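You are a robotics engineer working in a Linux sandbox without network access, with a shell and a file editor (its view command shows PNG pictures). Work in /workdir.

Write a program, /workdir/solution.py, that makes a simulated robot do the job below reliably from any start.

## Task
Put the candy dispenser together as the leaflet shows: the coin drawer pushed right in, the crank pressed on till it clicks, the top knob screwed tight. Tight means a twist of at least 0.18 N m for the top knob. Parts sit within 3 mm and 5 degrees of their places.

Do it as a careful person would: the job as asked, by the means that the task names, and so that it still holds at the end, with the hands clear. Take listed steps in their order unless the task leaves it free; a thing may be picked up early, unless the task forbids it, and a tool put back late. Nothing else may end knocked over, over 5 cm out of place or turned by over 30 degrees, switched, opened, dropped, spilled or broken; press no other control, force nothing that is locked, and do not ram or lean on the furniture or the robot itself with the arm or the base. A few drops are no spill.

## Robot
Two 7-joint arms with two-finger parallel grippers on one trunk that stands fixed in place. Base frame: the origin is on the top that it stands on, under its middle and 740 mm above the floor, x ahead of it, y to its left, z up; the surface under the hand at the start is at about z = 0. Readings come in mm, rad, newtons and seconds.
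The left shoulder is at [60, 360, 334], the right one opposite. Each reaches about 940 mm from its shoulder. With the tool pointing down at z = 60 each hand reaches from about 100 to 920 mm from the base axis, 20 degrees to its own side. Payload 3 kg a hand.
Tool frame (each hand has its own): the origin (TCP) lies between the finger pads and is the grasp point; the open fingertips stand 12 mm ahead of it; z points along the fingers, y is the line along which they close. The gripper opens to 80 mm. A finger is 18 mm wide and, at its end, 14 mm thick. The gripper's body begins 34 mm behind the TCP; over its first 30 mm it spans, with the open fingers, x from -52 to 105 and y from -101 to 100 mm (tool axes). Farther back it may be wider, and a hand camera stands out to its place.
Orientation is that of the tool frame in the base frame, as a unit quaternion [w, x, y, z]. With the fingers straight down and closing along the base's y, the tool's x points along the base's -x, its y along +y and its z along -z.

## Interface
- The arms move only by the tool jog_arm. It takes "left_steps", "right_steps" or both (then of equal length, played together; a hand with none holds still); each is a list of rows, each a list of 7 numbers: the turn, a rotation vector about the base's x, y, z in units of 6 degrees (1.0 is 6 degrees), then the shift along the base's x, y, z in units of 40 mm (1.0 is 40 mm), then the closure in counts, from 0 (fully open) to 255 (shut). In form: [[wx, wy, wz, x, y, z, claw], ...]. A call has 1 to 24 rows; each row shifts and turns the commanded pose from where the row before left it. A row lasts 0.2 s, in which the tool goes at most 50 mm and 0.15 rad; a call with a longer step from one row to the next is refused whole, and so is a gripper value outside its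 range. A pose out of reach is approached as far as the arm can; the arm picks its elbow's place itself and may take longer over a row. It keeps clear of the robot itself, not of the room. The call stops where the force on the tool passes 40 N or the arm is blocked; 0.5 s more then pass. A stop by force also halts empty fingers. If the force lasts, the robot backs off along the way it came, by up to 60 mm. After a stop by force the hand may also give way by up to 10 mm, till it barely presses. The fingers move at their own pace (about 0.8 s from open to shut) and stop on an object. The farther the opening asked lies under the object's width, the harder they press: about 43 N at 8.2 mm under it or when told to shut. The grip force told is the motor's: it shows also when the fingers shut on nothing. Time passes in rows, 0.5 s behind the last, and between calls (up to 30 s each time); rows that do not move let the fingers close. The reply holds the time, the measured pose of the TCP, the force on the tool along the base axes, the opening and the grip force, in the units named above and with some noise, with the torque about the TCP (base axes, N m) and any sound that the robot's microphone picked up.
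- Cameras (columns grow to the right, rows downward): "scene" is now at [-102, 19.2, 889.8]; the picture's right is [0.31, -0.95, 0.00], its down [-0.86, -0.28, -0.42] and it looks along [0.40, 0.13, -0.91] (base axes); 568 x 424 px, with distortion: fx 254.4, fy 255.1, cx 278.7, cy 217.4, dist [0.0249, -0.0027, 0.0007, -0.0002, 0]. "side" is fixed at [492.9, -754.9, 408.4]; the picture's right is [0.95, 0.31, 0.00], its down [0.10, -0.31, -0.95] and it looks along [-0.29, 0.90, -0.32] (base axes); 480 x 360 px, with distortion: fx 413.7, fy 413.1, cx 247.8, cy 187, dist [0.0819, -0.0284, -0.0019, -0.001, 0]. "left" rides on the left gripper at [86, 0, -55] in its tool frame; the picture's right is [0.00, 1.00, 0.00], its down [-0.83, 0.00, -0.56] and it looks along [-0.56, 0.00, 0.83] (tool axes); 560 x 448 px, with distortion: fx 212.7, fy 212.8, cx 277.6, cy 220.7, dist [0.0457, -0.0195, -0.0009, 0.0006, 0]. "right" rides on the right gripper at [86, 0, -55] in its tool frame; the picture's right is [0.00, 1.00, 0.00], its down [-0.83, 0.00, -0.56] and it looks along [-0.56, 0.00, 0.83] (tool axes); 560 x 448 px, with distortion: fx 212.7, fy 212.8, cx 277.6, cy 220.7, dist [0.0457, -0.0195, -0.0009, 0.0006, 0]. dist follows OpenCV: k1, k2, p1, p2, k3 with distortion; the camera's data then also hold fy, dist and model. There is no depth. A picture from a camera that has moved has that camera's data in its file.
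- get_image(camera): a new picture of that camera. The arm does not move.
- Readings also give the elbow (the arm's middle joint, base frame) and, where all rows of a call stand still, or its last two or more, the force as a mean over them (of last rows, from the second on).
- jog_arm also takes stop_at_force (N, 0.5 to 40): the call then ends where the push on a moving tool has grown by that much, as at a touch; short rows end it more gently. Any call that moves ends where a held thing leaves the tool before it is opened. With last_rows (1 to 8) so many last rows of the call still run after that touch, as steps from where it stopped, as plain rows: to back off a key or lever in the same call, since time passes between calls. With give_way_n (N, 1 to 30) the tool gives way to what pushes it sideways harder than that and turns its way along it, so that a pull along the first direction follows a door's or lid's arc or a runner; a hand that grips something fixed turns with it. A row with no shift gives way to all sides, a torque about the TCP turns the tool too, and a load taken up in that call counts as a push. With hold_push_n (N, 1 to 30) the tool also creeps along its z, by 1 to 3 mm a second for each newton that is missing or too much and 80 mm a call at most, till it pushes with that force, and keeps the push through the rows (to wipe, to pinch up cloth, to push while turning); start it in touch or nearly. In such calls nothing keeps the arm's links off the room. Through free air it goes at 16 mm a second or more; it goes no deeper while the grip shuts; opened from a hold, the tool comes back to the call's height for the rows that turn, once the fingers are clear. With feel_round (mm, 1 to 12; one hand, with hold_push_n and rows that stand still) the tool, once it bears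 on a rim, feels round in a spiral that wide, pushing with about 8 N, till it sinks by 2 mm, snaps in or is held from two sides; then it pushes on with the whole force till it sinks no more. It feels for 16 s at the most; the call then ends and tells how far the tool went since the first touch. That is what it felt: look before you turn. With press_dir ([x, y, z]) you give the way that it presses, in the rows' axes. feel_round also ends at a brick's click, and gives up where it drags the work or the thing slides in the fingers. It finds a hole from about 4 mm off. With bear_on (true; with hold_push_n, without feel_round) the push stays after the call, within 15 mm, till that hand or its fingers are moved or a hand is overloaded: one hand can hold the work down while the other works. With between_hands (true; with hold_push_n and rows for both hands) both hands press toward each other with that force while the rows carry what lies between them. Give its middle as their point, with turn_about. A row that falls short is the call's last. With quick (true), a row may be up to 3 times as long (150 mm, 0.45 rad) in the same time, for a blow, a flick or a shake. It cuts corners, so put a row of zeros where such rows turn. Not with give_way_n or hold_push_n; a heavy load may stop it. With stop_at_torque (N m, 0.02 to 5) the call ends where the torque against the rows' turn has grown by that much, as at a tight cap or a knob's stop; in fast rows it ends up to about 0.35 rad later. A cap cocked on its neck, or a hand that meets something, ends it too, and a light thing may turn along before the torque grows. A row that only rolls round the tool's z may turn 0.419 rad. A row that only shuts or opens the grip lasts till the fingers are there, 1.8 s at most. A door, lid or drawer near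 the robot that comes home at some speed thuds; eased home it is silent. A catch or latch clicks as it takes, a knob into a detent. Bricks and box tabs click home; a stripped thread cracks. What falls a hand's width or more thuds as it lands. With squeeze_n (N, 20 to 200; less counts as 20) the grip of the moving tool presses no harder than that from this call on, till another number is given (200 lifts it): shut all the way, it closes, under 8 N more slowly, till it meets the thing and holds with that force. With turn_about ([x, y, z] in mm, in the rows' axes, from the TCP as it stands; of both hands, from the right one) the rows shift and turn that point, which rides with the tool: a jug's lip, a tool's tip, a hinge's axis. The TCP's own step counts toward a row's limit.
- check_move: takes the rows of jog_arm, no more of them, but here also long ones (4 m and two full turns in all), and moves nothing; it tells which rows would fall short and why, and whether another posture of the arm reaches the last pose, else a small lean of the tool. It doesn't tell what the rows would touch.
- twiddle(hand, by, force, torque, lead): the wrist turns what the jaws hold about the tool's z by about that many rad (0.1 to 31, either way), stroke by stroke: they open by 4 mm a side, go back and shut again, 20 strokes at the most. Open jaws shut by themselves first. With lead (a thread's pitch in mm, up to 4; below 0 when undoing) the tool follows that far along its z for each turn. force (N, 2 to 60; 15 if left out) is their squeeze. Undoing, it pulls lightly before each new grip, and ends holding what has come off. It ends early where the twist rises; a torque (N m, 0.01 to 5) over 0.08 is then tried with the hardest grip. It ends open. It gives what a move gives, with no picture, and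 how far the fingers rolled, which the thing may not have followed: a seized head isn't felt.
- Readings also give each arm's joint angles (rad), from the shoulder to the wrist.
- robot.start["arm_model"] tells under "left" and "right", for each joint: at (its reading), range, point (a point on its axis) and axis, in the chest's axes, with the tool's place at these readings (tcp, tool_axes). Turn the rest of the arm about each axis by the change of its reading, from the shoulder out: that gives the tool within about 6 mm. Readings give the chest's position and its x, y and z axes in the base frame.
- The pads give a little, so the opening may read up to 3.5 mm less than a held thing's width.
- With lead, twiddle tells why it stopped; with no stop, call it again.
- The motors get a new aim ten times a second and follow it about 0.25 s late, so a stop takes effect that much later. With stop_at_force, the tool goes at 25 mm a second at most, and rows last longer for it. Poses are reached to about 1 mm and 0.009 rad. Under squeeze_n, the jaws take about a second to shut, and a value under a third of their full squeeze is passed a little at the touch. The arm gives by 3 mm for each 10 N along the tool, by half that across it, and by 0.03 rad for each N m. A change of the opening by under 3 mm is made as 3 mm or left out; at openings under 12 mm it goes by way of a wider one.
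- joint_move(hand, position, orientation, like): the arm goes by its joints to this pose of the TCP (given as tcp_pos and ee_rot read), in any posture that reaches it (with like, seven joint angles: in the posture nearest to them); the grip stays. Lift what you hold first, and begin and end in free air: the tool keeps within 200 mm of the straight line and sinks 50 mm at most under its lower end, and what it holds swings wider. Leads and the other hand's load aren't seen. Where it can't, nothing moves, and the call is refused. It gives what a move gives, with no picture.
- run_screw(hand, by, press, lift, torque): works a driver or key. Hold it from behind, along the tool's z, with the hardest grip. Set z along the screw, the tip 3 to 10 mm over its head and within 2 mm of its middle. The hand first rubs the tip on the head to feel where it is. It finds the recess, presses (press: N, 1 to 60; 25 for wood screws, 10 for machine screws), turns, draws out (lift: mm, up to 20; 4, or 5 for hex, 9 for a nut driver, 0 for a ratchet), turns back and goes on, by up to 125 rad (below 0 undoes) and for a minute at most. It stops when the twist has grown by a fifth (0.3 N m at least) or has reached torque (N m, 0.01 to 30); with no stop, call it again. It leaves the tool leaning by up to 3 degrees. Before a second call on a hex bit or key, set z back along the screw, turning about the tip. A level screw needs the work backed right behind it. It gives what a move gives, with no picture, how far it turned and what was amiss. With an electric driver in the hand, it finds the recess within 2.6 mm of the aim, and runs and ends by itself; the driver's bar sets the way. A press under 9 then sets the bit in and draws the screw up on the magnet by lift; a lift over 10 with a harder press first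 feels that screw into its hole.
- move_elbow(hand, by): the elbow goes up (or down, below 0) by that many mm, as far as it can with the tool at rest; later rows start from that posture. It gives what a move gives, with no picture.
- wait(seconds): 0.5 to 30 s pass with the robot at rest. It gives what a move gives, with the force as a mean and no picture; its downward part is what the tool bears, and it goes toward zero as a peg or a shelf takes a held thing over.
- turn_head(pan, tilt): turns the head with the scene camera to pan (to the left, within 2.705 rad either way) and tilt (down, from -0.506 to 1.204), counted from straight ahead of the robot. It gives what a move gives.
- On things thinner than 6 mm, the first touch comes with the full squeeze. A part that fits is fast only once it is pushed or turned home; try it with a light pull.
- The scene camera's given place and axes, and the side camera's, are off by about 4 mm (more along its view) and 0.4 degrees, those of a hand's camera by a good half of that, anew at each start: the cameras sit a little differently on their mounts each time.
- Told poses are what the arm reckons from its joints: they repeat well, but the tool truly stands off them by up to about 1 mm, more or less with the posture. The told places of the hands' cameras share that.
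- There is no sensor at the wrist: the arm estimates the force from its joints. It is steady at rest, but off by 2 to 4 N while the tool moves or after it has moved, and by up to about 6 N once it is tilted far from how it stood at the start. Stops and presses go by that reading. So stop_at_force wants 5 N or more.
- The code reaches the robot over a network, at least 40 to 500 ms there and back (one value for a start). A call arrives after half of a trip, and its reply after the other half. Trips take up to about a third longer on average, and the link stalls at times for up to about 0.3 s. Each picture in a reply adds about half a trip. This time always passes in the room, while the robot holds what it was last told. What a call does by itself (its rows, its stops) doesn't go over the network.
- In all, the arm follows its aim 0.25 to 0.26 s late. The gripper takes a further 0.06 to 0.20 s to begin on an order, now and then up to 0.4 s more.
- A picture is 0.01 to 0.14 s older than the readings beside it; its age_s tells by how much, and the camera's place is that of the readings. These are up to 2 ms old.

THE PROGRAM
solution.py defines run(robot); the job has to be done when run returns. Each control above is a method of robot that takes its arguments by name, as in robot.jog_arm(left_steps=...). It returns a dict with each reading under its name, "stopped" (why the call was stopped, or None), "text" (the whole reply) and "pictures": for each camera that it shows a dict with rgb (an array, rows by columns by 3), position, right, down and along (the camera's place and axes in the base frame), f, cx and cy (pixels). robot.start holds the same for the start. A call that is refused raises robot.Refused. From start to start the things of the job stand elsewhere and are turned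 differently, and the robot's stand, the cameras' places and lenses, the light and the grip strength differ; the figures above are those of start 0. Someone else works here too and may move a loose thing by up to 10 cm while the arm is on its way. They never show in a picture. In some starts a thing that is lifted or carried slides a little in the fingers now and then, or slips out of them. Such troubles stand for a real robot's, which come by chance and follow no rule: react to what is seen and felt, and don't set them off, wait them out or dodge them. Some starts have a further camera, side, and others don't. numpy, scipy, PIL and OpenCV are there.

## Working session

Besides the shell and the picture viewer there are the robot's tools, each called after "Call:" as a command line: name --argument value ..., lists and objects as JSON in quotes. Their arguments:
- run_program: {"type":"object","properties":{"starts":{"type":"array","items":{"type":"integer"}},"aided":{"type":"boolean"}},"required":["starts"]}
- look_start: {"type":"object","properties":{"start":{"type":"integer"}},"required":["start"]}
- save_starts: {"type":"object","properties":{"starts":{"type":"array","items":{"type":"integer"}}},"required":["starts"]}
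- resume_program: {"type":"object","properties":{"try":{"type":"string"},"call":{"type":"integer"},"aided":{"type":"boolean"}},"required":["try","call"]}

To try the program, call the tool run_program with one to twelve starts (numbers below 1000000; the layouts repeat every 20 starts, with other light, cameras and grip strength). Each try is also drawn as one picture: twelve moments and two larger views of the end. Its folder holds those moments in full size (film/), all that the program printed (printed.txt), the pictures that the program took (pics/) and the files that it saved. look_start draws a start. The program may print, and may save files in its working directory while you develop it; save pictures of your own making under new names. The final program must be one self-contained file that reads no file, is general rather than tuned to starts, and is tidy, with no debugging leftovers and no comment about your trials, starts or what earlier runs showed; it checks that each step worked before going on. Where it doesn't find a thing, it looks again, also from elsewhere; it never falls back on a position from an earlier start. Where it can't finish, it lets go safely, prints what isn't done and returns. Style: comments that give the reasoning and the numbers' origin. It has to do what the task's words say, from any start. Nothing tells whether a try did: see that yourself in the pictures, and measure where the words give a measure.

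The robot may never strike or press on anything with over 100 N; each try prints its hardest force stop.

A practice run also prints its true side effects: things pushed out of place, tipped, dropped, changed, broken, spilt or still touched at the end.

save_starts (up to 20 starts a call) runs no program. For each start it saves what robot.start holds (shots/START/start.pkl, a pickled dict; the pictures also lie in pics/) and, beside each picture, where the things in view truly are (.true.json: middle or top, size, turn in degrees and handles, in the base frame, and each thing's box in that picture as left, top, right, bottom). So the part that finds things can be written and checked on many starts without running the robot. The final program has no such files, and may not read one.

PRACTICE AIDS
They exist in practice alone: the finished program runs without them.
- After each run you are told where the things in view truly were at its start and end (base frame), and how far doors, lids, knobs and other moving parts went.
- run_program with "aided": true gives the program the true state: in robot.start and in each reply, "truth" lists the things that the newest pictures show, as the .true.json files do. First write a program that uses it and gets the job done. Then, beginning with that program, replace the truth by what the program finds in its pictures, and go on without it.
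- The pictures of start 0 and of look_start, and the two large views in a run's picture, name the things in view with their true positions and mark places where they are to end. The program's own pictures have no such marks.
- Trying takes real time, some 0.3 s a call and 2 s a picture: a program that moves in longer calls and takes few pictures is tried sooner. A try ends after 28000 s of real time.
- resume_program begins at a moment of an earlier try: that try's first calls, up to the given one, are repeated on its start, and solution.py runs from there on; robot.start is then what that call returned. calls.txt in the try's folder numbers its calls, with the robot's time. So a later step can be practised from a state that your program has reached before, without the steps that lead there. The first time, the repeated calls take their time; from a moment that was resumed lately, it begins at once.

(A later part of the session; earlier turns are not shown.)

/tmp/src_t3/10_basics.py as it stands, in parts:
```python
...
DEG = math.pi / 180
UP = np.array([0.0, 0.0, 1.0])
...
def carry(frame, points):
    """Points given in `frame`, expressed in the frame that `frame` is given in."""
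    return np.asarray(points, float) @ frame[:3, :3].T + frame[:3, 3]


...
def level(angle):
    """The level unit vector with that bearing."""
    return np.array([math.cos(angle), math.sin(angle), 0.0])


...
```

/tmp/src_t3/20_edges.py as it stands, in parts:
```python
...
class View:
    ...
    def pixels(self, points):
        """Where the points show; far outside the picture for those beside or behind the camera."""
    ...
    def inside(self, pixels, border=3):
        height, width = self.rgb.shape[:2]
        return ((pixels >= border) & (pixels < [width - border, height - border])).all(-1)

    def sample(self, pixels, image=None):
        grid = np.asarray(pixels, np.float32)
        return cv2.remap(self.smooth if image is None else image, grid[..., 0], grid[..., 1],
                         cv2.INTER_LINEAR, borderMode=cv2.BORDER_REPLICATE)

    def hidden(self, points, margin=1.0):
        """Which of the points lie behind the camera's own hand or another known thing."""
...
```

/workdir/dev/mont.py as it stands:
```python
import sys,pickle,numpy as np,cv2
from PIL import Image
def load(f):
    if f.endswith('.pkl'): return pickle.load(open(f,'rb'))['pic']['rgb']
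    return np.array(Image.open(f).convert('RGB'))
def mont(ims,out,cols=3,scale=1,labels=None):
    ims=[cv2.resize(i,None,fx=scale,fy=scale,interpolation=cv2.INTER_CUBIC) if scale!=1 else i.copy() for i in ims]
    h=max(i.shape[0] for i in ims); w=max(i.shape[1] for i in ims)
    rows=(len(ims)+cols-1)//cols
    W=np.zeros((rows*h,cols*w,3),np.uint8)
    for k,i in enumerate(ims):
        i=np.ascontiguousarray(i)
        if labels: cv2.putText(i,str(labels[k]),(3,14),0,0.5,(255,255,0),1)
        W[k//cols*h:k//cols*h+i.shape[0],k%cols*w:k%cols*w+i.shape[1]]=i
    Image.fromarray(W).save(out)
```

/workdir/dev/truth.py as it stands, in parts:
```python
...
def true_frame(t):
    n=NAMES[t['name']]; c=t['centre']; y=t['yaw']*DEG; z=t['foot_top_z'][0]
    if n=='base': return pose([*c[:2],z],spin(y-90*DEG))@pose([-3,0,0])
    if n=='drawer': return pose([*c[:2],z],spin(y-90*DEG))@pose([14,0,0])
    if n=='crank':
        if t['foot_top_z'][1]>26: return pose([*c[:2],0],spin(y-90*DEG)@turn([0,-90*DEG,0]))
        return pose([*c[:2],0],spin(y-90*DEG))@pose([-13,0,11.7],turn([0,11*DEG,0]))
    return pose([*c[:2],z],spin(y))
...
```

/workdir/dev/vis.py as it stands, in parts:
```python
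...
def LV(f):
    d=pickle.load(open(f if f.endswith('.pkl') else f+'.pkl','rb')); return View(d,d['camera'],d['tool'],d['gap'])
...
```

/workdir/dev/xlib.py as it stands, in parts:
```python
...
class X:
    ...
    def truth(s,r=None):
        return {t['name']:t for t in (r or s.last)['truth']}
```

View /workdir/pics/m.png

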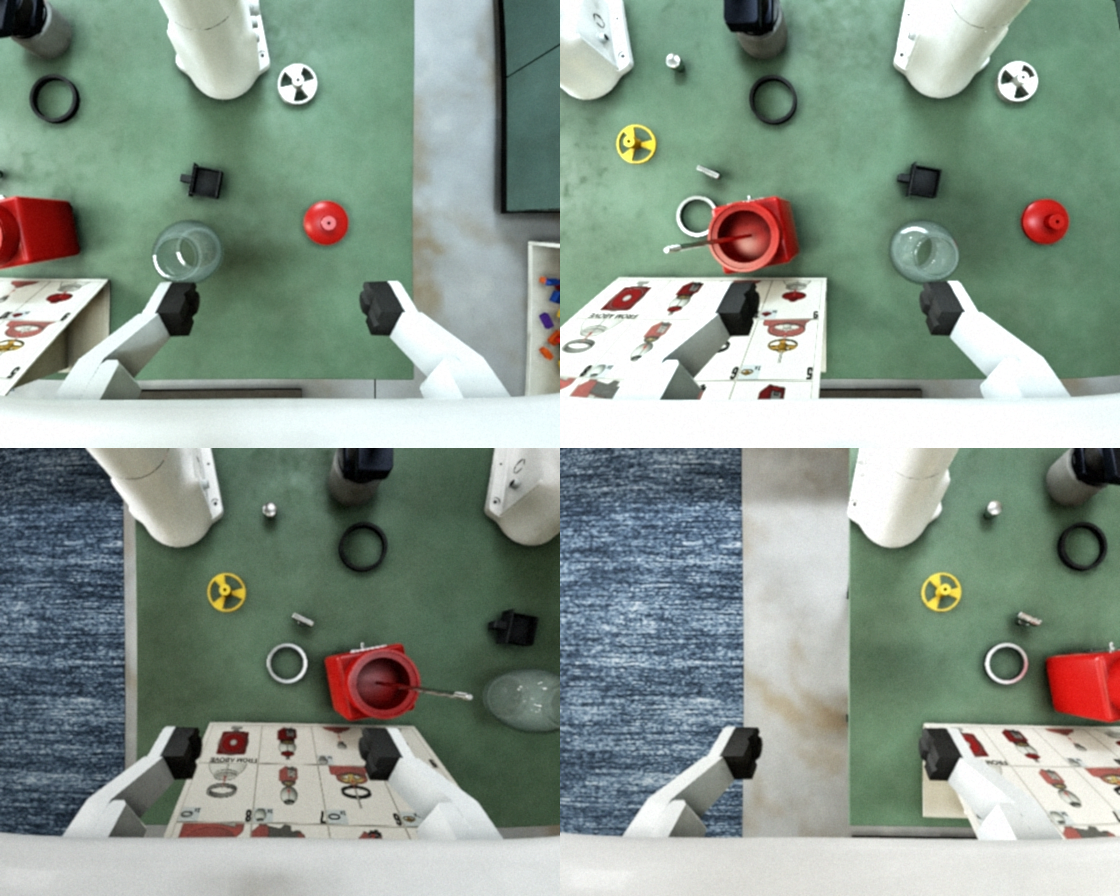

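Call:
run_program --starts '[104,105,106,107,108,109,110,111,112,113,114,115]' --aided true

```text
start 104: the program ran to its end; ended at 27 s after 22 calls; force stops 0; side effects: none; picture: runs/025_start104/film.png
truly, at the start (base frame, mm): candy dispenser base middle [160.0, -149.0, 134.0], turned 34.0 degrees; dispensing wheel middle [238.0, 32.0, 11.0], turned 132.0 degrees; guard plate middle [354.0, -512.0, 9.0], turned 179.0 degrees; globe gasket middle [210.0, -329.0, 5.0], turned 95.0 degrees; dispenser globe middle [459.0, 7.0, 53.0], turned 1.0 degrees; top ring middle [398.0, -381.0, 6.0], turned 2.0 degrees; dispenser dome middle [497.0, 208.0, 14.0], turned 88.0 degrees; coin drawer middle [177.0, 244.0, 11.0], turned 37.0 degrees; dispenser crank middle [167.0, -604.0, 9.0], turned 148.0 degrees; top knob middle [109.0, -455.0, 13.0], turned -147.0 degrees; leaflet middle [594.0, -420.0, 133.0], turned -90.0 degrees
truly, at the end (base frame, mm): candy dispenser base middle [160.0, -149.0, 134.0], turned 34.0 degrees; dispensing wheel middle [238.0, 32.0, 11.0], turned 132.0 degrees; guard plate middle [354.0, -512.0, 9.0], turned 179.0 degrees; globe gasket middle [210.0, -329.0, 5.0], turned 95.0 degrees; dispenser globe middle [459.0, 7.0, 53.0], turned 1.0 degrees; top ring middle [398.0, -381.0, 6.0], turned 2.0 degrees; dispenser dome middle [497.0, 208.0, 14.0], turned 88.0 degrees; coin drawer middle [177.0, 244.0, 11.0], turned 37.0 degrees; dispenser crank middle [167.0, -604.0, 9.0], turned 148.0 degrees; top knob middle [109.0, -455.0, 13.0], turned -147.0 degrees; leaflet middle [594.0, -420.0, 133.0], turned -90.0 degrees
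mount 1.0 [ 86.42  -2.16 -55.06]
mount 0.8895349400429589 [ 84.18   2.99 -53.73]
right mount 0.9133743650735908 [ 84.19   2.98 -53.67] 179.77598126674474
left mount 0.995699184110543 [ 86.58  -2.04 -55.04] 180.0
left mount 0.9988528043384148 [ 86.51  -2.05 -55.08] 179.9197612001438
right mount 0.8946091861945401 [ 84.25   2.96 -53.67] -179.82716257701293
11 26.9

start 105: the program ran to its end; ended at 26 s after 22 calls; force stops 0; side effects: none; picture: runs/025_start105/film.png
truly, at the start (base frame, mm): candy dispenser base middle [302.0, 28.0, 134.0], turned -24.0 degrees; dispensing wheel middle [97.0, 105.0, 11.0], turned -101.0 degrees; guard plate middle [286.0, -437.0, 9.0], turned -114.0 degrees; globe gasket middle [325.0, -133.0, 5.0], turned -140.0 degrees; dispenser globe middle [464.0, 212.0, 53.0], turned 140.0 degrees; top ring middle [489.0, -39.0, 6.0], turned -17.0 degrees; dispenser dome middle [436.0, 397.0, 14.0], turned -107.0 degrees; coin drawer middle [211.0, 248.0, 11.0], turned 21.0 degrees; dispenser crank middle [242.0, -267.0, 9.0], turned -56.0 degrees; top knob middle [108.0, -211.0, 13.0], turned -69.0 degrees; leaflet middle [522.0, -364.0, 133.0], turned -92.0 degrees
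truly, at the end (base frame, mm): candy dispenser base middle [302.0, 28.0, 134.0], turned -24.0 degrees; dispensing wheel middle [97.0, 105.0, 11.0], turned -101.0 degrees; guard plate middle [286.0, -437.0, 9.0], turned -114.0 degrees; globe gasket middle [325.0, -133.0, 5.0], turned -140.0 degrees; dispenser globe middle [464.0, 212.0, 53.0], turned 140.0 degrees; top ring middle [489.0, -39.0, 6.0], turned -17.0 degrees; dispenser dome middle [436.0, 397.0, 14.0], turned -107.0 degrees; coin drawer middle [211.0, 248.0, 11.0], turned 21.0 degrees; dispenser crank middle [242.0, -267.0, 9.0], turned -56.0 degrees; top knob middle [108.0, -211.0, 13.0], turned -69.0 degrees; leaflet middle [522.0, -364.0, 133.0], turned -92.0 degrees
mount 0.989636269471632 [ 86.49   2.37 -53.22]
mount 0.9786236335079492 [ 84.17   0.35 -52.48]
right mount 0.8262084817575647 [ 84.2    0.34 -52.42] -179.77624039175808
left mount 0.9934017608185735 [ 86.55   2.3  -53.13] 179.69600257875135
left mount 0.9701259348015467 [ 86.51   2.36 -53.17] -179.86796768554026
right mount 0.9744897959183674 [ 84.24   0.41 -52.38] -179.91942895179295
11 26.2

start 106: the program ran to its end; ended at 27 s after 22 calls; force stops 0; side effects: none; picture: runs/025_start106/film.png
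truly, at the start (base frame, mm): candy dispenser base middle [330.0, -2.0, 134.0], turned 1.0 degrees; dispensing wheel middle [141.0, -73.0, 11.0], turned 64.0 degrees; guard plate middle [298.0, -438.0, 9.0], turned 171.0 degrees; globe gasket middle [384.0, -301.0, 5.0], turned -19.0 degrees; dispenser globe middle [199.0, 156.0, 53.0], turned 155.0 degrees; top ring middle [476.0, 19.0, 6.0], turned 19.0 degrees; dispenser dome middle [418.0, 368.0, 14.0], turned -49.0 degrees; coin drawer middle [198.0, 449.0, 11.0], turned -158.0 degrees; dispenser crank middle [226.0, -242.0, 9.0], turned 22.0 degrees; top knob middle [230.0, -135.0, 13.0], turned -139.0 degrees; leaflet middle [566.0, -272.0, 133.0], turned -88.0 degrees
truly, at the end (base frame, mm): candy dispenser base middle [330.0, -2.0, 134.0], turned 1.0 degrees; dispensing wheel middle [141.0, -73.0, 11.0], turned 64.0 degrees; guard plate middle [298.0, -438.0, 9.0], turned 171.0 degrees; globe gasket middle [384.0, -301.0, 5.0], turned -19.0 degrees; dispenser globe middle [199.0, 156.0, 53.0], turned 155.0 degrees; top ring middle [476.0, 19.0, 6.0], turned 19.0 degrees; dispenser dome middle [418.0, 368.0, 14.0], turned -49.0 degrees; coin drawer middle [198.0, 449.0, 11.0], turned -158.0 degrees; dispenser crank middle [226.0, -242.0, 9.0], turned 22.0 degrees; top knob middle [230.0, -135.0, 13.0], turned -139.0 degrees; leaflet middle [566.0, -272.0, 133.0], turned -88.0 degrees
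mount 0.9603292598053961 [ 85.91  -0.65 -53.46]
mount 0.8690965129443646 [ 85.62   0.76 -54.36]
right mount 0.8957815761243975 [ 85.7    0.84 -54.28] 179.95945440437475
left mount 0.9810511438433045 [ 86.05  -0.68 -53.41] 179.77624039175808
left mount 0.831143483696988 [ 85.97  -0.63 -53.49] -179.86770777944218
right mount 0.9506616513323337 [ 85.63   0.77 -54.36] -179.95962131058198
11 26.4

start 107: the program ran to its end; ended at 28 s after 22 calls; force stops 0; side effects: none; picture: runs/025_start107/film.png
truly, at the start (base frame, mm): candy dispenser base middle [313.0, -169.0, 134.0], turned 76.0 degrees; dispensing wheel middle [78.0, -129.0, 11.0], turned -65.0 degrees; guard plate middle [355.0, -518.0, 9.0], turned -57.0 degrees; globe gasket middle [196.0, -416.0, 5.0], turned -74.0 degrees; dispenser globe middle [382.0, 43.0, 53.0], turned 81.0 degrees; top ring middle [391.0, -366.0, 6.0], turned 107.0 degrees; dispenser dome middle [477.0, 248.0, 14.0], turned 26.0 degrees; coin drawer middle [199.0, 167.0, 11.0], turned -103.0 degrees; dispenser crank middle [303.0, -417.0, 9.0], turned 113.0 degrees; top knob middle [258.0, -296.0, 13.0], turned 118.0 degrees; leaflet middle [597.0, -429.0, 133.0], turned -90.0 degrees
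truly, at the end (base frame, mm): candy dispenser base middle [313.0, -169.0, 134.0], turned 76.0 degrees; dispensing wheel middle [78.0, -129.0, 11.0], turned -65.0 degrees; guard plate middle [355.0, -518.0, 9.0], turned -57.0 degrees; globe gasket middle [196.0, -416.0, 5.0], turned -74.0 degrees; dispenser globe middle [382.0, 43.0, 53.0], turned 81.0 degrees; top ring middle [391.0, -366.0, 6.0], turned 107.0 degrees; dispenser dome middle [477.0, 248.0, 14.0], turned 26.0 degrees; coin drawer middle [199.0, 167.0, 11.0], turned -103.0 degrees; dispenser crank middle [303.0, -417.0, 9.0], turned 113.0 degrees; top knob middle [258.0, -296.0, 13.0], turned 118.0 degrees; leaflet middle [597.0, -429.0, 133.0], turned -90.0 degrees
mount 0.931826546230861 [ 87.82   2.21 -53.27]
mount 0.9989045187394804 [ 87.67  -0.62 -55.87]
right mount 0.9642793447577334 [ 87.74  -0.67 -55.78] 180.0
left mount 0.9827416729444378 [ 87.89   2.18 -53.24] -179.86780117075702
left mount 1.0 [ 87.87   2.24 -53.27] 179.90817991912832
right mount 0.9781781958655396 [ 87.73  -0.63 -55.86] 179.95945440437475
11 28.1

start 108: the program ran to its end; ended at 27 s after 22 calls; force stops 0; side effects: none; picture: runs/025_start108/film.png
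truly, at the start (base frame, mm): candy dispenser base middle [288.0, 150.0, 134.0], turned -90.0 degrees; dispensing wheel middle [159.0, 229.0, 11.0], turned -12.0 degrees; guard plate middle [404.0, -152.0, 9.0], turned -30.0 degrees; globe gasket middle [198.0, -17.0, 5.0], turned -136.0 degrees; dispenser globe middle [511.0, 252.0, 53.0], turned -9.0 degrees; top ring middle [255.0, -204.0, 6.0], turned -141.0 degrees; dispenser dome middle [380.0, 444.0, 14.0], turned 0.0 degrees; coin drawer middle [216.0, 386.0, 11.0], turned 10.0 degrees; dispenser crank middle [125.0, -216.0, 9.0], turned 80.0 degrees; top knob middle [343.0, 30.0, 13.0], turned -163.0 degrees; leaflet middle [583.0, -102.0, 133.0], turned -89.0 degrees
truly, at the end (base frame, mm): candy dispenser base middle [288.0, 150.0, 134.0], turned -90.0 degrees; dispensing wheel middle [159.0, 229.0, 11.0], turned -12.0 degrees; guard plate middle [404.0, -152.0, 9.0], turned -30.0 degrees; globe gasket middle [198.0, -17.0, 5.0], turned -136.0 degrees; dispenser globe middle [511.0, 252.0, 53.0], turned -9.0 degrees; top ring middle [255.0, -204.0, 6.0], turned -141.0 degrees; dispenser dome middle [380.0, 444.0, 14.0], turned 0.0 degrees; coin drawer middle [216.0, 386.0, 11.0], turned 10.0 degrees; dispenser crank middle [125.0, -216.0, 9.0], turned 80.0 degrees; top knob middle [343.0, 30.0, 13.0], turned -163.0 degrees; leaflet middle [583.0, -102.0, 133.0], turned -89.0 degrees
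mount 0.9804395714908448 [ 88.1   -1.16 -57.08]
mount 0.9468632449654999 [ 84.56   0.85 -54.77]
right mount 0.9720051818255948 [ 84.56   0.8  -54.73] 179.9485392998413
left mount 0.9566617942615953 [ 88.11  -1.1  -57.03] -179.6558853417329
left mount 0.8893512326231647 [ 88.07  -1.1  -57.1 ] 179.98893743711906
right mount 0.9560103097947538 [ 84.55   0.83 -54.77] -179.95945440437475
11 26.9

start 109: the program ran to its end; ended at 32 s after 22 calls; force stops 0; side effects: none; picture: runs/025_start109/film.png
truly, at the start (base frame, mm): candy dispenser base middle [179.0, 26.0, 134.0], turned 102.0 degrees; dispensing wheel middle [136.0, 183.0, 11.0], turned -8.0 degrees; guard plate middle [263.0, -469.0, 9.0], turned 168.0 degrees; globe gasket middle [344.0, 43.0, 5.0], turned -99.0 degrees; dispenser globe middle [467.0, 202.0, 53.0], turned -51.0 degrees; top ring middle [357.0, -88.0, 6.0], turned -159.0 degrees; dispenser dome middle [324.0, 434.0, 14.0], turned 140.0 degrees; coin drawer middle [283.0, 266.0, 11.0], turned 116.0 degrees; dispenser crank middle [309.0, -274.0, 9.0], turned 46.0 degrees; top knob middle [207.0, -279.0, 13.0], turned -147.0 degrees; leaflet middle [538.0, -167.0, 133.0], turned -93.0 degrees
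truly, at the end (base frame, mm): candy dispenser base middle [179.0, 26.0, 134.0], turned 102.0 degrees; dispensing wheel middle [136.0, 183.0, 11.0], turned -8.0 degrees; guard plate middle [263.0, -469.0, 9.0], turned 168.0 degrees; globe gasket middle [344.0, 43.0, 5.0], turned -99.0 degrees; dispenser globe middle [467.0, 202.0, 53.0], turned -51.0 degrees; top ring middle [357.0, -88.0, 6.0], turned -159.0 degrees; dispenser dome middle [324.0, 434.0, 14.0], turned 140.0 degrees; coin drawer middle [283.0, 266.0, 11.0], turned 116.0 degrees; dispenser crank middle [309.0, -274.0, 9.0], turned 46.0 degrees; top knob middle [207.0, -279.0, 13.0], turned -147.0 degrees; leaflet middle [538.0, -167.0, 133.0], turned -93.0 degrees
mount 0.9858451853926822 [ 86.28  -1.72 -57.05]
mount 0.9061689814725563 [ 88.61   1.07 -51.59]
right mount 0.934887934928065 [ 88.7    1.07 -51.51] 179.9487992059394
left mount 0.9780170183262593 [ 86.36  -1.72 -56.96] -179.95971431047286
left mount 0.8803545540718494 [ 86.26  -1.72 -57.05] 179.90817991912832
right mount 0.9924519905201653 [ 88.71   1.07 -51.53] -179.82742287276116
11 31.1

start 110: the program ran to its end; ended at 25 s after 22 calls; force stops 0; side effects: none; picture: runs/025_start110/film.png
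truly, at the start (base frame, mm): candy dispenser base middle [149.0, 74.0, 134.0], turned -111.0 degrees; dispensing wheel middle [259.0, 298.0, 11.0], turned 59.0 degrees; guard plate middle [266.0, -353.0, 9.0], turned -35.0 degrees; globe gasket middle [282.0, -156.0, 5.0], turned -88.0 degrees; dispenser globe middle [411.0, 213.0, 53.0], turned 107.0 degrees; top ring middle [412.0, 0.0, 6.0], turned -153.0 degrees; dispenser dome middle [445.0, 492.0, 14.0], turned 127.0 degrees; coin drawer middle [269.0, 438.0, 11.0], turned 143.0 degrees; dispenser crank middle [141.0, -215.0, 9.0], turned -68.0 degrees; top knob middle [224.0, -241.0, 13.0], turned -37.0 degrees; leaflet middle [594.0, -220.0, 133.0], turned -90.0 degrees
truly, at the end (base frame, mm): candy dispenser base middle [149.0, 74.0, 134.0], turned -111.0 degrees; dispensing wheel middle [259.0, 298.0, 11.0], turned 59.0 degrees; guard plate middle [266.0, -353.0, 9.0], turned -35.0 degrees; globe gasket middle [282.0, -156.0, 5.0], turned -88.0 degrees; dispenser globe middle [411.0, 213.0, 53.0], turned 107.0 degrees; top ring middle [412.0, 0.0, 6.0], turned -153.0 degrees; dispenser dome middle [445.0, 492.0, 14.0], turned 127.0 degrees; coin drawer middle [269.0, 438.0, 11.0], turned 143.0 degrees; dispenser crank middle [141.0, -215.0, 9.0], turned -68.0 degrees; top knob middle [224.0, -241.0, 13.0], turned -37.0 degrees; leaflet middle [594.0, -220.0, 133.0], turned -90.0 degrees
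mount 0.971121284954423 [ 86.09  -1.04 -56.78]
mount 0.95882213542779 [ 84.69   0.47 -53.71]
right mount 0.8771445855571738 [ 84.88   0.43 -53.54] -179.86806029577036
left mount 0.9938498623267653 [ 86.08  -1.   -56.79] -179.86770777944218
left mount 0.9287654285495268 [ 85.97  -1.01 -56.88] -179.82794111927214
right mount 1.0 [ 84.79   0.43 -53.65] 179.69565124017893
11 25.1

start 111: the program ran to its end; ended at 24 s after 22 calls; force stops 0; side effects: none; picture: runs/025_start111/film.png
truly, at the start (base frame, mm): candy dispenser base middle [209.0, 220.0, 134.0], turned -2.0 degrees; dispensing wheel middle [133.0, 40.0, 11.0], turned 44.0 degrees; guard plate middle [92.0, -107.0, 9.0], turned 153.0 degrees; globe gasket middle [339.0, -120.0, 5.0], turned 157.0 degrees; dispenser globe middle [486.0, 277.0, 53.0], turned 105.0 degrees; top ring middle [462.0, 20.0, 6.0], turned -45.0 degrees; dispenser dome middle [341.0, 429.0, 14.0], turned 171.0 degrees; coin drawer middle [286.0, 19.0, 11.0], turned -38.0 degrees; dispenser crank middle [342.0, -347.0, 9.0], turned 101.0 degrees; top knob middle [276.0, -269.0, 13.0], turned 50.0 degrees; leaflet middle [563.0, -279.0, 133.0], turned -95.0 degrees
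truly, at the end (base frame, mm): candy dispenser base middle [209.0, 220.0, 134.0], turned -2.0 degrees; dispensing wheel middle [133.0, 40.0, 11.0], turned 44.0 degrees; guard plate middle [92.0, -107.0, 9.0], turned 153.0 degrees; globe gasket middle [339.0, -120.0, 5.0], turned 157.0 degrees; dispenser globe middle [486.0, 277.0, 53.0], turned 105.0 degrees; top ring middle [462.0, 20.0, 6.0], turned -45.0 degrees; dispenser dome middle [341.0, 429.0, 14.0], turned 171.0 degrees; coin drawer middle [286.0, 19.0, 11.0], turned -38.0 degrees; dispenser crank middle [342.0, -347.0, 9.0], turned 101.0 degrees; top knob middle [276.0, -269.0, 13.0], turned 50.0 degrees; leaflet middle [563.0, -279.0, 133.0], turned -95.0 degrees
mount 0.8761219310680765 [ 85.23   0.67 -52.68]
mount 0.9238097883364427 [ 88.27   1.18 -57.31]
right mount 0.946495988813386 [ 88.44   1.22 -57.1 ] 179.82716257701293
left mount 0.9787881149307642 [ 85.38   0.76 -52.53] 179.91924295363285
left mount 0.8541338040669074 [ 85.32   0.8  -52.58] 179.86780117075702
right mount 0.9795918367346939 [ 88.37   1.22 -57.22] 179.82716257701293
11 23.5

start 112: the program ran to its end; ended at 28 s after 22 calls; force stops 0; side effects: none; picture: runs/025_start112/film.png
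truly, at the start (base frame, mm): candy dispenser base middle [288.0, 50.0, 134.0], turned -90.0 degrees; dispensing wheel middle [133.0, 186.0, 11.0], turned 46.0 degrees; guard plate middle [290.0, -96.0, 9.0], turned 48.0 degrees; globe gasket middle [150.0, -173.0, 5.0], turned -126.0 degrees; dispenser globe middle [466.0, 196.0, 53.0], turned -114.0 degrees; top ring middle [155.0, -3.0, 6.0], turned 98.0 degrees; dispenser dome middle [427.0, 397.0, 14.0], turned 98.0 degrees; coin drawer middle [305.0, 403.0, 11.0], turned 17.0 degrees; dispenser crank middle [299.0, -396.0, 9.0], turned -135.0 degrees; top knob middle [306.0, -211.0, 13.0], turned -26.0 degrees; leaflet middle [554.0, -250.0, 133.0], turned -79.0 degrees
truly, at the end (base frame, mm): candy dispenser base middle [288.0, 50.0, 134.0], turned -90.0 degrees; dispensing wheel middle [133.0, 186.0, 11.0], turned 46.0 degrees; guard plate middle [290.0, -96.0, 9.0], turned 48.0 degrees; globe gasket middle [150.0, -173.0, 5.0], turned -126.0 degrees; dispenser globe middle [466.0, 196.0, 53.0], turned -114.0 degrees; top ring middle [155.0, -3.0, 6.0], turned 98.0 degrees; dispenser dome middle [427.0, 397.0, 14.0], turned 98.0 degrees; coin drawer middle [305.0, 403.0, 11.0], turned 17.0 degrees; dispenser crank middle [299.0, -396.0, 9.0], turned -135.0 degrees; top knob middle [306.0, -211.0, 13.0], turned -26.0 degrees; leaflet middle [554.0, -250.0, 133.0], turned -79.0 degrees
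mount 0.9887287620027589 [ 87.62   2.67 -55.59]
mount 1.0 [ 86.39   2.36 -54.36]
right mount 0.8850741764750873 [ 86.45   2.36 -54.3 ] 179.7356027918895
left mount 0.9920845135848598 [ 87.65   2.66 -55.5 ] 179.92009279059502
left mount 0.8955591616990923 [ 87.47   2.63 -55.65] 179.86770777944218
right mount 0.9449991796399281 [ 86.39   2.41 -54.39] 179.95945440437475
11 27.9

start 113: the program ran to its end; ended at 29 s after 22 calls; force stops 0; side effects: none; picture: runs/025_start113/film.png
truly, at the start (base frame, mm): candy dispenser base middle [193.0, -54.0, 134.0], turned -58.0 degrees; dispensing wheel middle [122.0, 109.0, 11.0], turned 165.0 degrees; guard plate middle [359.0, -116.0, 9.0], turned 60.0 degrees; globe gasket middle [218.0, -291.0, 5.0], turned -86.0 degrees; dispenser globe middle [412.0, 59.0, 53.0], turned 60.0 degrees; top ring middle [408.0, -506.0, 6.0], turned -74.0 degrees; dispenser dome middle [412.0, 323.0, 14.0], turned -1.0 degrees; coin drawer middle [278.0, 323.0, 11.0], turned -155.0 degrees; dispenser crank middle [368.0, -278.0, 9.0], turned 77.0 degrees; top knob middle [310.0, -264.0, 13.0], turned 56.0 degrees; leaflet middle [588.0, -308.0, 133.0], turned -90.0 degrees
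truly, at the end (base frame, mm): candy dispenser base middle [193.0, -54.0, 134.0], turned -58.0 degrees; dispensing wheel middle [122.0, 109.0, 11.0], turned 165.0 degrees; guard plate middle [359.0, -116.0, 9.0], turned 60.0 degrees; globe gasket middle [218.0, -291.0, 5.0], turned -86.0 degrees; dispenser globe middle [412.0, 59.0, 53.0], turned 60.0 degrees; top ring middle [408.0, -506.0, 6.0], turned -74.0 degrees; dispenser dome middle [412.0, 323.0, 14.0], turned -1.0 degrees; coin drawer middle [278.0, 323.0, 11.0], turned -155.0 degrees; dispenser crank middle [368.0, -278.0, 9.0], turned 77.0 degrees; top knob middle [310.0, -264.0, 13.0], turned 56.0 degrees; leaflet middle [588.0, -308.0, 133.0], turned -90.0 degrees
mount 0.9991465131984086 [ 86.71  -0.08 -56.29]
mount 0.9025151877981449 [ 87.68   2.28 -55.79]
right mount 0.8106471593437146 [ 87.8    2.37 -55.72] -179.95962131058198
left mount 0.9840152465417806 [ 86.79  -0.05 -56.28] 179.77598126674474
left mount 0.9147560665272092 [ 86.67  -0.1  -56.37] 179.86770777944218
right mount 0.9296166122227304 [ 87.8    2.36 -55.68] 179.95962131058198
11 28.7

start 114: the program ran to its end; ended at 27 s after 22 calls; force stops 0; side effects: none; picture: runs/025_start114/film.png
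truly, at the start (base frame, mm): candy dispenser base middle [229.0, 157.0, 134.0], turned -20.0 degrees; dispensing wheel middle [271.0, 312.0, 11.0], turned 69.0 degrees; guard plate middle [261.0, -148.0, 9.0], turned 17.0 degrees; globe gasket middle [179.0, -26.0, 5.0], turned -79.0 degrees; dispenser globe middle [422.0, 315.0, 53.0], turned -94.0 degrees; top ring middle [385.0, 136.0, 6.0], turned -136.0 degrees; dispenser dome middle [401.0, 463.0, 14.0], turned 109.0 degrees; coin drawer middle [209.0, 439.0, 11.0], turned -159.0 degrees; dispenser crank middle [59.0, -138.0, 9.0], turned 152.0 degrees; top knob middle [377.0, -86.0, 13.0], turned 147.0 degrees; leaflet middle [525.0, -211.0, 133.0], turned -92.0 degrees
truly, at the end (base frame, mm): candy dispenser base middle [229.0, 157.0, 134.0], turned -20.0 degrees; dispensing wheel middle [271.0, 312.0, 11.0], turned 69.0 degrees; guard plate middle [261.0, -148.0, 9.0], turned 17.0 degrees; globe gasket middle [179.0, -26.0, 5.0], turned -79.0 degrees; dispenser globe middle [422.0, 315.0, 53.0], turned -94.0 degrees; top ring middle [385.0, 136.0, 6.0], turned -136.0 degrees; dispenser dome middle [401.0, 463.0, 14.0], turned 109.0 degrees; coin drawer middle [209.0, 439.0, 11.0], turned -159.0 degrees; dispenser crank middle [59.0, -138.0, 9.0], turned 152.0 degrees; top knob middle [377.0, -86.0, 13.0], turned 147.0 degrees; leaflet middle [525.0, -211.0, 133.0], turned -92.0 degrees
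mount 0.988299214024318 [ 89.71   1.93 -57.23]
mount 0.9870486980784482 [ 86.75   2.38 -55.04]
right mount 0.9321102054252609 [ 86.75   2.38 -54.98] -179.95962131058198
left mount 0.9946061993857762 [ 89.77   1.96 -57.14] -179.95988043559532
left mount 0.9423261026548235 [ 89.67   1.94 -57.23] -179.86806029577036
right mount 1.0 [ 86.75   2.38 -55.04] 179.86806029577036
11 26.4

start 115: the program ran to its end; ended at 23 s after 22 calls; force stops 0; side effects: none; picture: runs/025_start115/film.png
truly, at the start (base frame, mm): candy dispenser base middle [251.0, -164.0, 134.0], turned -87.0 degrees; dispensing wheel middle [238.0, 249.0, 11.0], turned 149.0 degrees; guard plate middle [224.0, -313.0, 9.0], turned -80.0 degrees; globe gasket middle [123.0, 92.0, 5.0], turned 102.0 degrees; dispenser globe middle [496.0, 307.0, 53.0], turned -43.0 degrees; top ring middle [312.0, -1.0, 6.0], turned -92.0 degrees; dispenser dome middle [381.0, 539.0, 14.0], turned -86.0 degrees; coin drawer middle [240.0, 537.0, 11.0], turned -49.0 degrees; dispenser crank middle [356.0, -312.0, 9.0], turned -31.0 degrees; top knob middle [374.0, -165.0, 13.0], turned 127.0 degrees; leaflet middle [569.0, -67.0, 133.0], turned -93.0 degrees
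truly, at the end (base frame, mm): candy dispenser base middle [251.0, -164.0, 134.0], turned -87.0 degrees; dispensing wheel middle [238.0, 249.0, 11.0], turned 149.0 degrees; guard plate middle [224.0, -313.0, 9.0], turned -80.0 degrees; globe gasket middle [123.0, 92.0, 5.0], turned 102.0 degrees; dispenser globe middle [496.0, 307.0, 53.0], turned -43.0 degrees; top ring middle [312.0, -1.0, 6.0], turned -92.0 degrees; dispenser dome middle [381.0, 539.0, 14.0], turned -86.0 degrees; coin drawer middle [240.0, 537.0, 11.0], turned -49.0 degrees; dispenser crank middle [356.0, -312.0, 9.0], turned -31.0 degrees; top knob middle [374.0, -165.0, 13.0], turned 127.0 degrees; leaflet middle [569.0, -67.0, 133.0], turned -93.0 degrees
mount 0.9600039284514614 [ 85.73   1.09 -58.62]
mount 0.9317799427168154 [ 85.18  -1.92 -56.87]
right mount 0.9360404662976252 [ 85.32  -1.86 -56.75] -179.90817991912832
left mount 0.9750826584887933 [ 85.82   1.09 -58.53] -179.95988043559532
left mount 0.9613407242787058 [ 85.79   1.13 -58.56] -179.82819907706616
right mount 0.9431563480141815 [ 85.3   -1.94 -56.77] 179.95971431047286
11 22.7
```

```bash
cd /workdir
cat /tmp/o1; cat > /tmp/a.py <<'E'
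exec(open('/workdir/dev/vis.py').read())
R=sorted(glob.glob('/workdir/runs/02[45]_start1*'))
ims=[cv2.resize(LV(f'{r}/s{2+(k%2)}').rgb[:400],None,fx=.75,fy=.75,interpolation=cv2.INTER_AREA) for k,r in enumerate(R)]
cv2.imwrite('/workdir/pics/m.png',np.vstack([np.hstack(ims[4*i:4*i+4]) for i in range(4)])[...,::-1])
E
python3 /tmp/a.py
```

```text
    here inf
    [385.  25.] 135 [] 0.1 3.0
L 0 [405.   9.] -169 -> [385.  25.] 135 dra R3.7|cra fR4.5|whe L1.0|gua L0.3|gas R0.7|glo L0.7|rin R1.1|dom L0.7|kno L0.7 52 93
    here inf
    [400.96 371.47] 45 [] 0.0 2.5
L 1 [401. 371.] -171 -> [401. 371.] 45 dra L1.2|cra fL3.8|whe L0.6|gua L0.3|gas R0.2|glo L0.8|rin L0.5|dom L0.9|kno L0.6 81 105
```

View /workdir/pics/m.png

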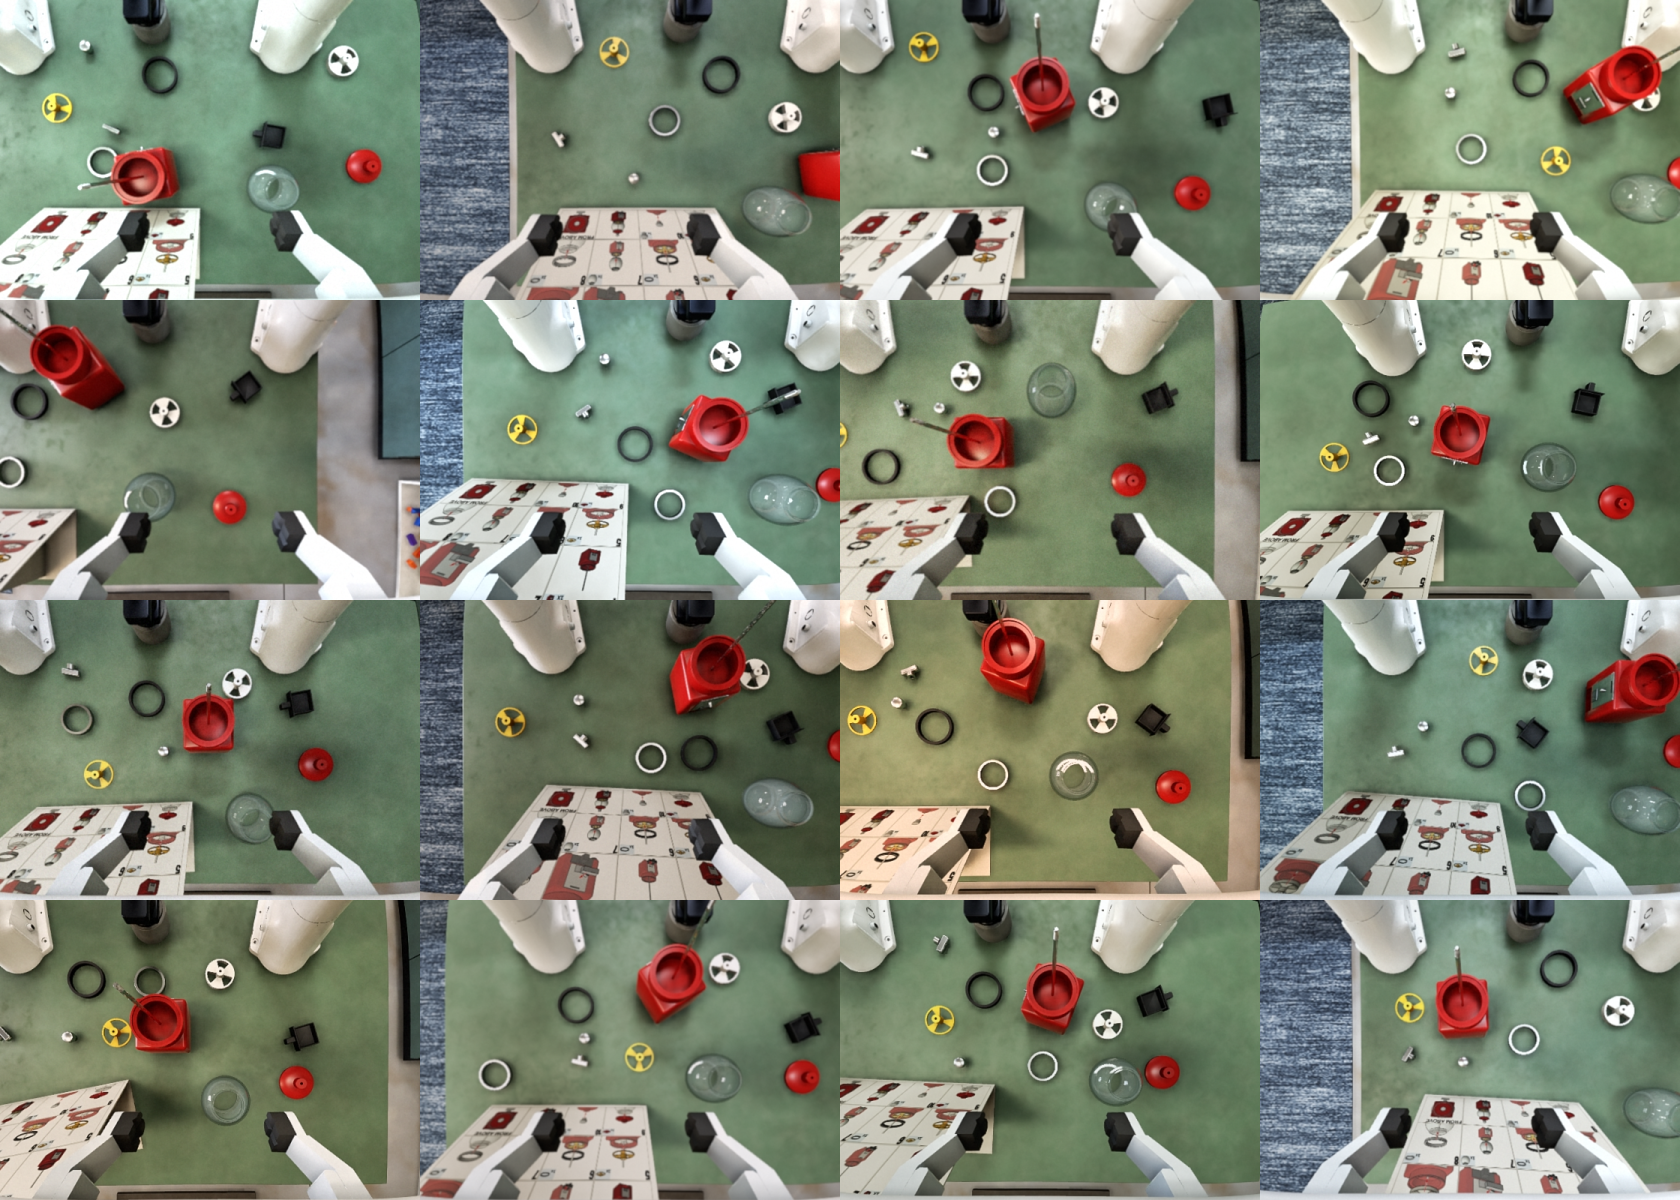

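```bash
cd /workdir && pkill -f t3.py; cat > dev/sv.py <<'E'
exec(open('/workdir/dev/vis.py').read())
exec(open('/workdir/dev/fake.py').read()); exec(open('/workdir/dev/truth.py').read())
RUNS=sorted(glob.glob('/workdir/runs/02[45]_start1*'))
def load(r):
    V=[LV(f'{r}/s{i}') for i in range(4)]; T={k:true_frame(t) for k,t in pickle.load(open(f'{r}/T.pkl','rb')).items()}
    return V,T
E
cat > /tmp/a.py <<'E'
exec(open('/workdir/dev/sv.py').read())
def hoop(r,z): return np.array([r*level(a)+z*UP for a in np.arange(24)*15*DEG])
P=dict(dome=('dome',hoop(35,8)),guard=('guard',hoop(37,2.4)),wheel=('wheel',hoop(37,9)),gasket=('gasket',hoop(44.5,9)),ring=('ring',hoop(37.6,10.6)),ringin=('ring',hoop(20,10.6)),knob=('knob',hoop(7,24)),
 crank=('crank',np.array([(21,y,6) for y in range(-18,19,3)],float)),drawer=('drawer',hoop(18,10)-[27,0,0]),globe=('globe',np.vstack([hoop(45,47),hoop(25,47)])),globeout=('globe',hoop(85,47)),base=('base',hoop(47,123)),leaf=('leaflet',np.array([(x,-85,20) for x in range(-190,190,10)],float)),tab=('guard',hoop(55,0)))
S={k:[] for k in P}
for r in RUNS:
    V,T=load(r)
    for v in V:
        G=np.array([[(x,y,0) for x in range(150,500,10)] for y in range(-400,400,10)],float); px=v.pixels(G); ok=v.inside(px)
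        c=np.median(v.sample(px)[ok],0)
        for k,(n,pts) in P.items():
            w=carry(T[n],pts); px=v.pixels(w)
            if v.inside(px).all() and not v.hidden(w).any() and np.linalg.norm((w[0]-v.eye)[:2])<420:
                s=np.log((v.sample(px[None])[0]+4)/(c+4)); S[k].append(np.median(np.c_[s[:,1],s[:,0]-s[:,1],s[:,2]-s[:,1]],0))
        S.setdefault('c',[]).append([c[1],np.log(c[0]/c[1]),np.log(c[2]/c[1])])
for k,s in S.items(): s=np.array(s); print('%8s'%k,len(s),*[np.percentile(s[:,i],[0,10,50,90,100]) for i in range(3)])
E
python3 /tmp/a.py
```

```text
    dome 29 [-2.17 -1.85 -1.57 -1.33 -1.25] [1.78 1.84 1.94 2.11 2.23] [-0.09 -0.02  0.05  0.08  0.09]
   guard 36 [0.07 0.13 0.41 0.53 0.66] [0.11 0.13 0.21 0.25 0.31] [-0.54 -0.51 -0.4  -0.32 -0.22]
   wheel 33 [0.11 0.36 0.47 0.67 0.78] [0.03 0.07 0.12 0.17 0.18] [0.07 0.15 0.2  0.24 0.26]
  gasket 35 [-1.32 -1.23 -1.   -0.81 -0.7 ] [0.03 0.06 0.11 0.14 0.2 ] [0.05 0.09 0.14 0.19 0.21]
    ring 34 [-0.42  0.16  0.4   0.76  0.87] [0.04 0.08 0.12 0.17 0.22] [0.11 0.14 0.21 0.25 0.31]
  ringin 36 [-0.57 -0.36 -0.19 -0.09 -0.03] [-0.08 -0.07 -0.02  0.03  0.08] [-0.07 -0.04 -0.01  0.03  0.05]
    knob 38 [-0.07  0.18  0.45  0.65  0.85] [0.03 0.1  0.14 0.19 0.24] [0.11 0.15 0.21 0.26 0.29]
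   crank 33 [-0.54 -0.03  0.34  0.74  0.86] [0.03 0.08 0.12 0.19 0.23] [0.04 0.13 0.19 0.25 0.32]
  drawer 30 [-1.46 -1.34 -1.12 -0.85 -0.76] [0.05 0.08 0.11 0.16 0.17] [0.16 0.17 0.22 0.26 0.28]
   globe 30 [-0.22 -0.14 -0.03  0.1   0.35] [-0.07 -0.04 -0.01  0.02  0.07] [0.05 0.07 0.1  0.15 0.24]
globeout 16 [-0.23 -0.18 -0.04  0.04  0.06] [-0.09 -0.08 -0.05 -0.01 -0.01] [-0.04 -0.03 -0.01  0.01  0.02]
    base 40 [-1.54 -1.42 -1.17 -0.71 -0.28] [1.   1.15 1.66 1.89 2.08] [0.07 0.1  0.15 0.2  0.25]
    leaf 13 [0.29 0.31 0.41 0.55 0.65] [0.08 0.13 0.14 0.21 0.25] [0.1  0.12 0.18 0.21 0.25]
     tab 35 [-0.1  -0.    0.09  0.22  0.36] [-0.07 -0.06 -0.02  0.02  0.04] [-0.04 -0.02  0.01  0.05  0.07]
       c 64 [ 88.36 104.11 123.83 147.48 158.21] [-0.28 -0.21 -0.13 -0.06  0.01] [-0.39 -0.33 -0.24 -0.19 -0.07]
```

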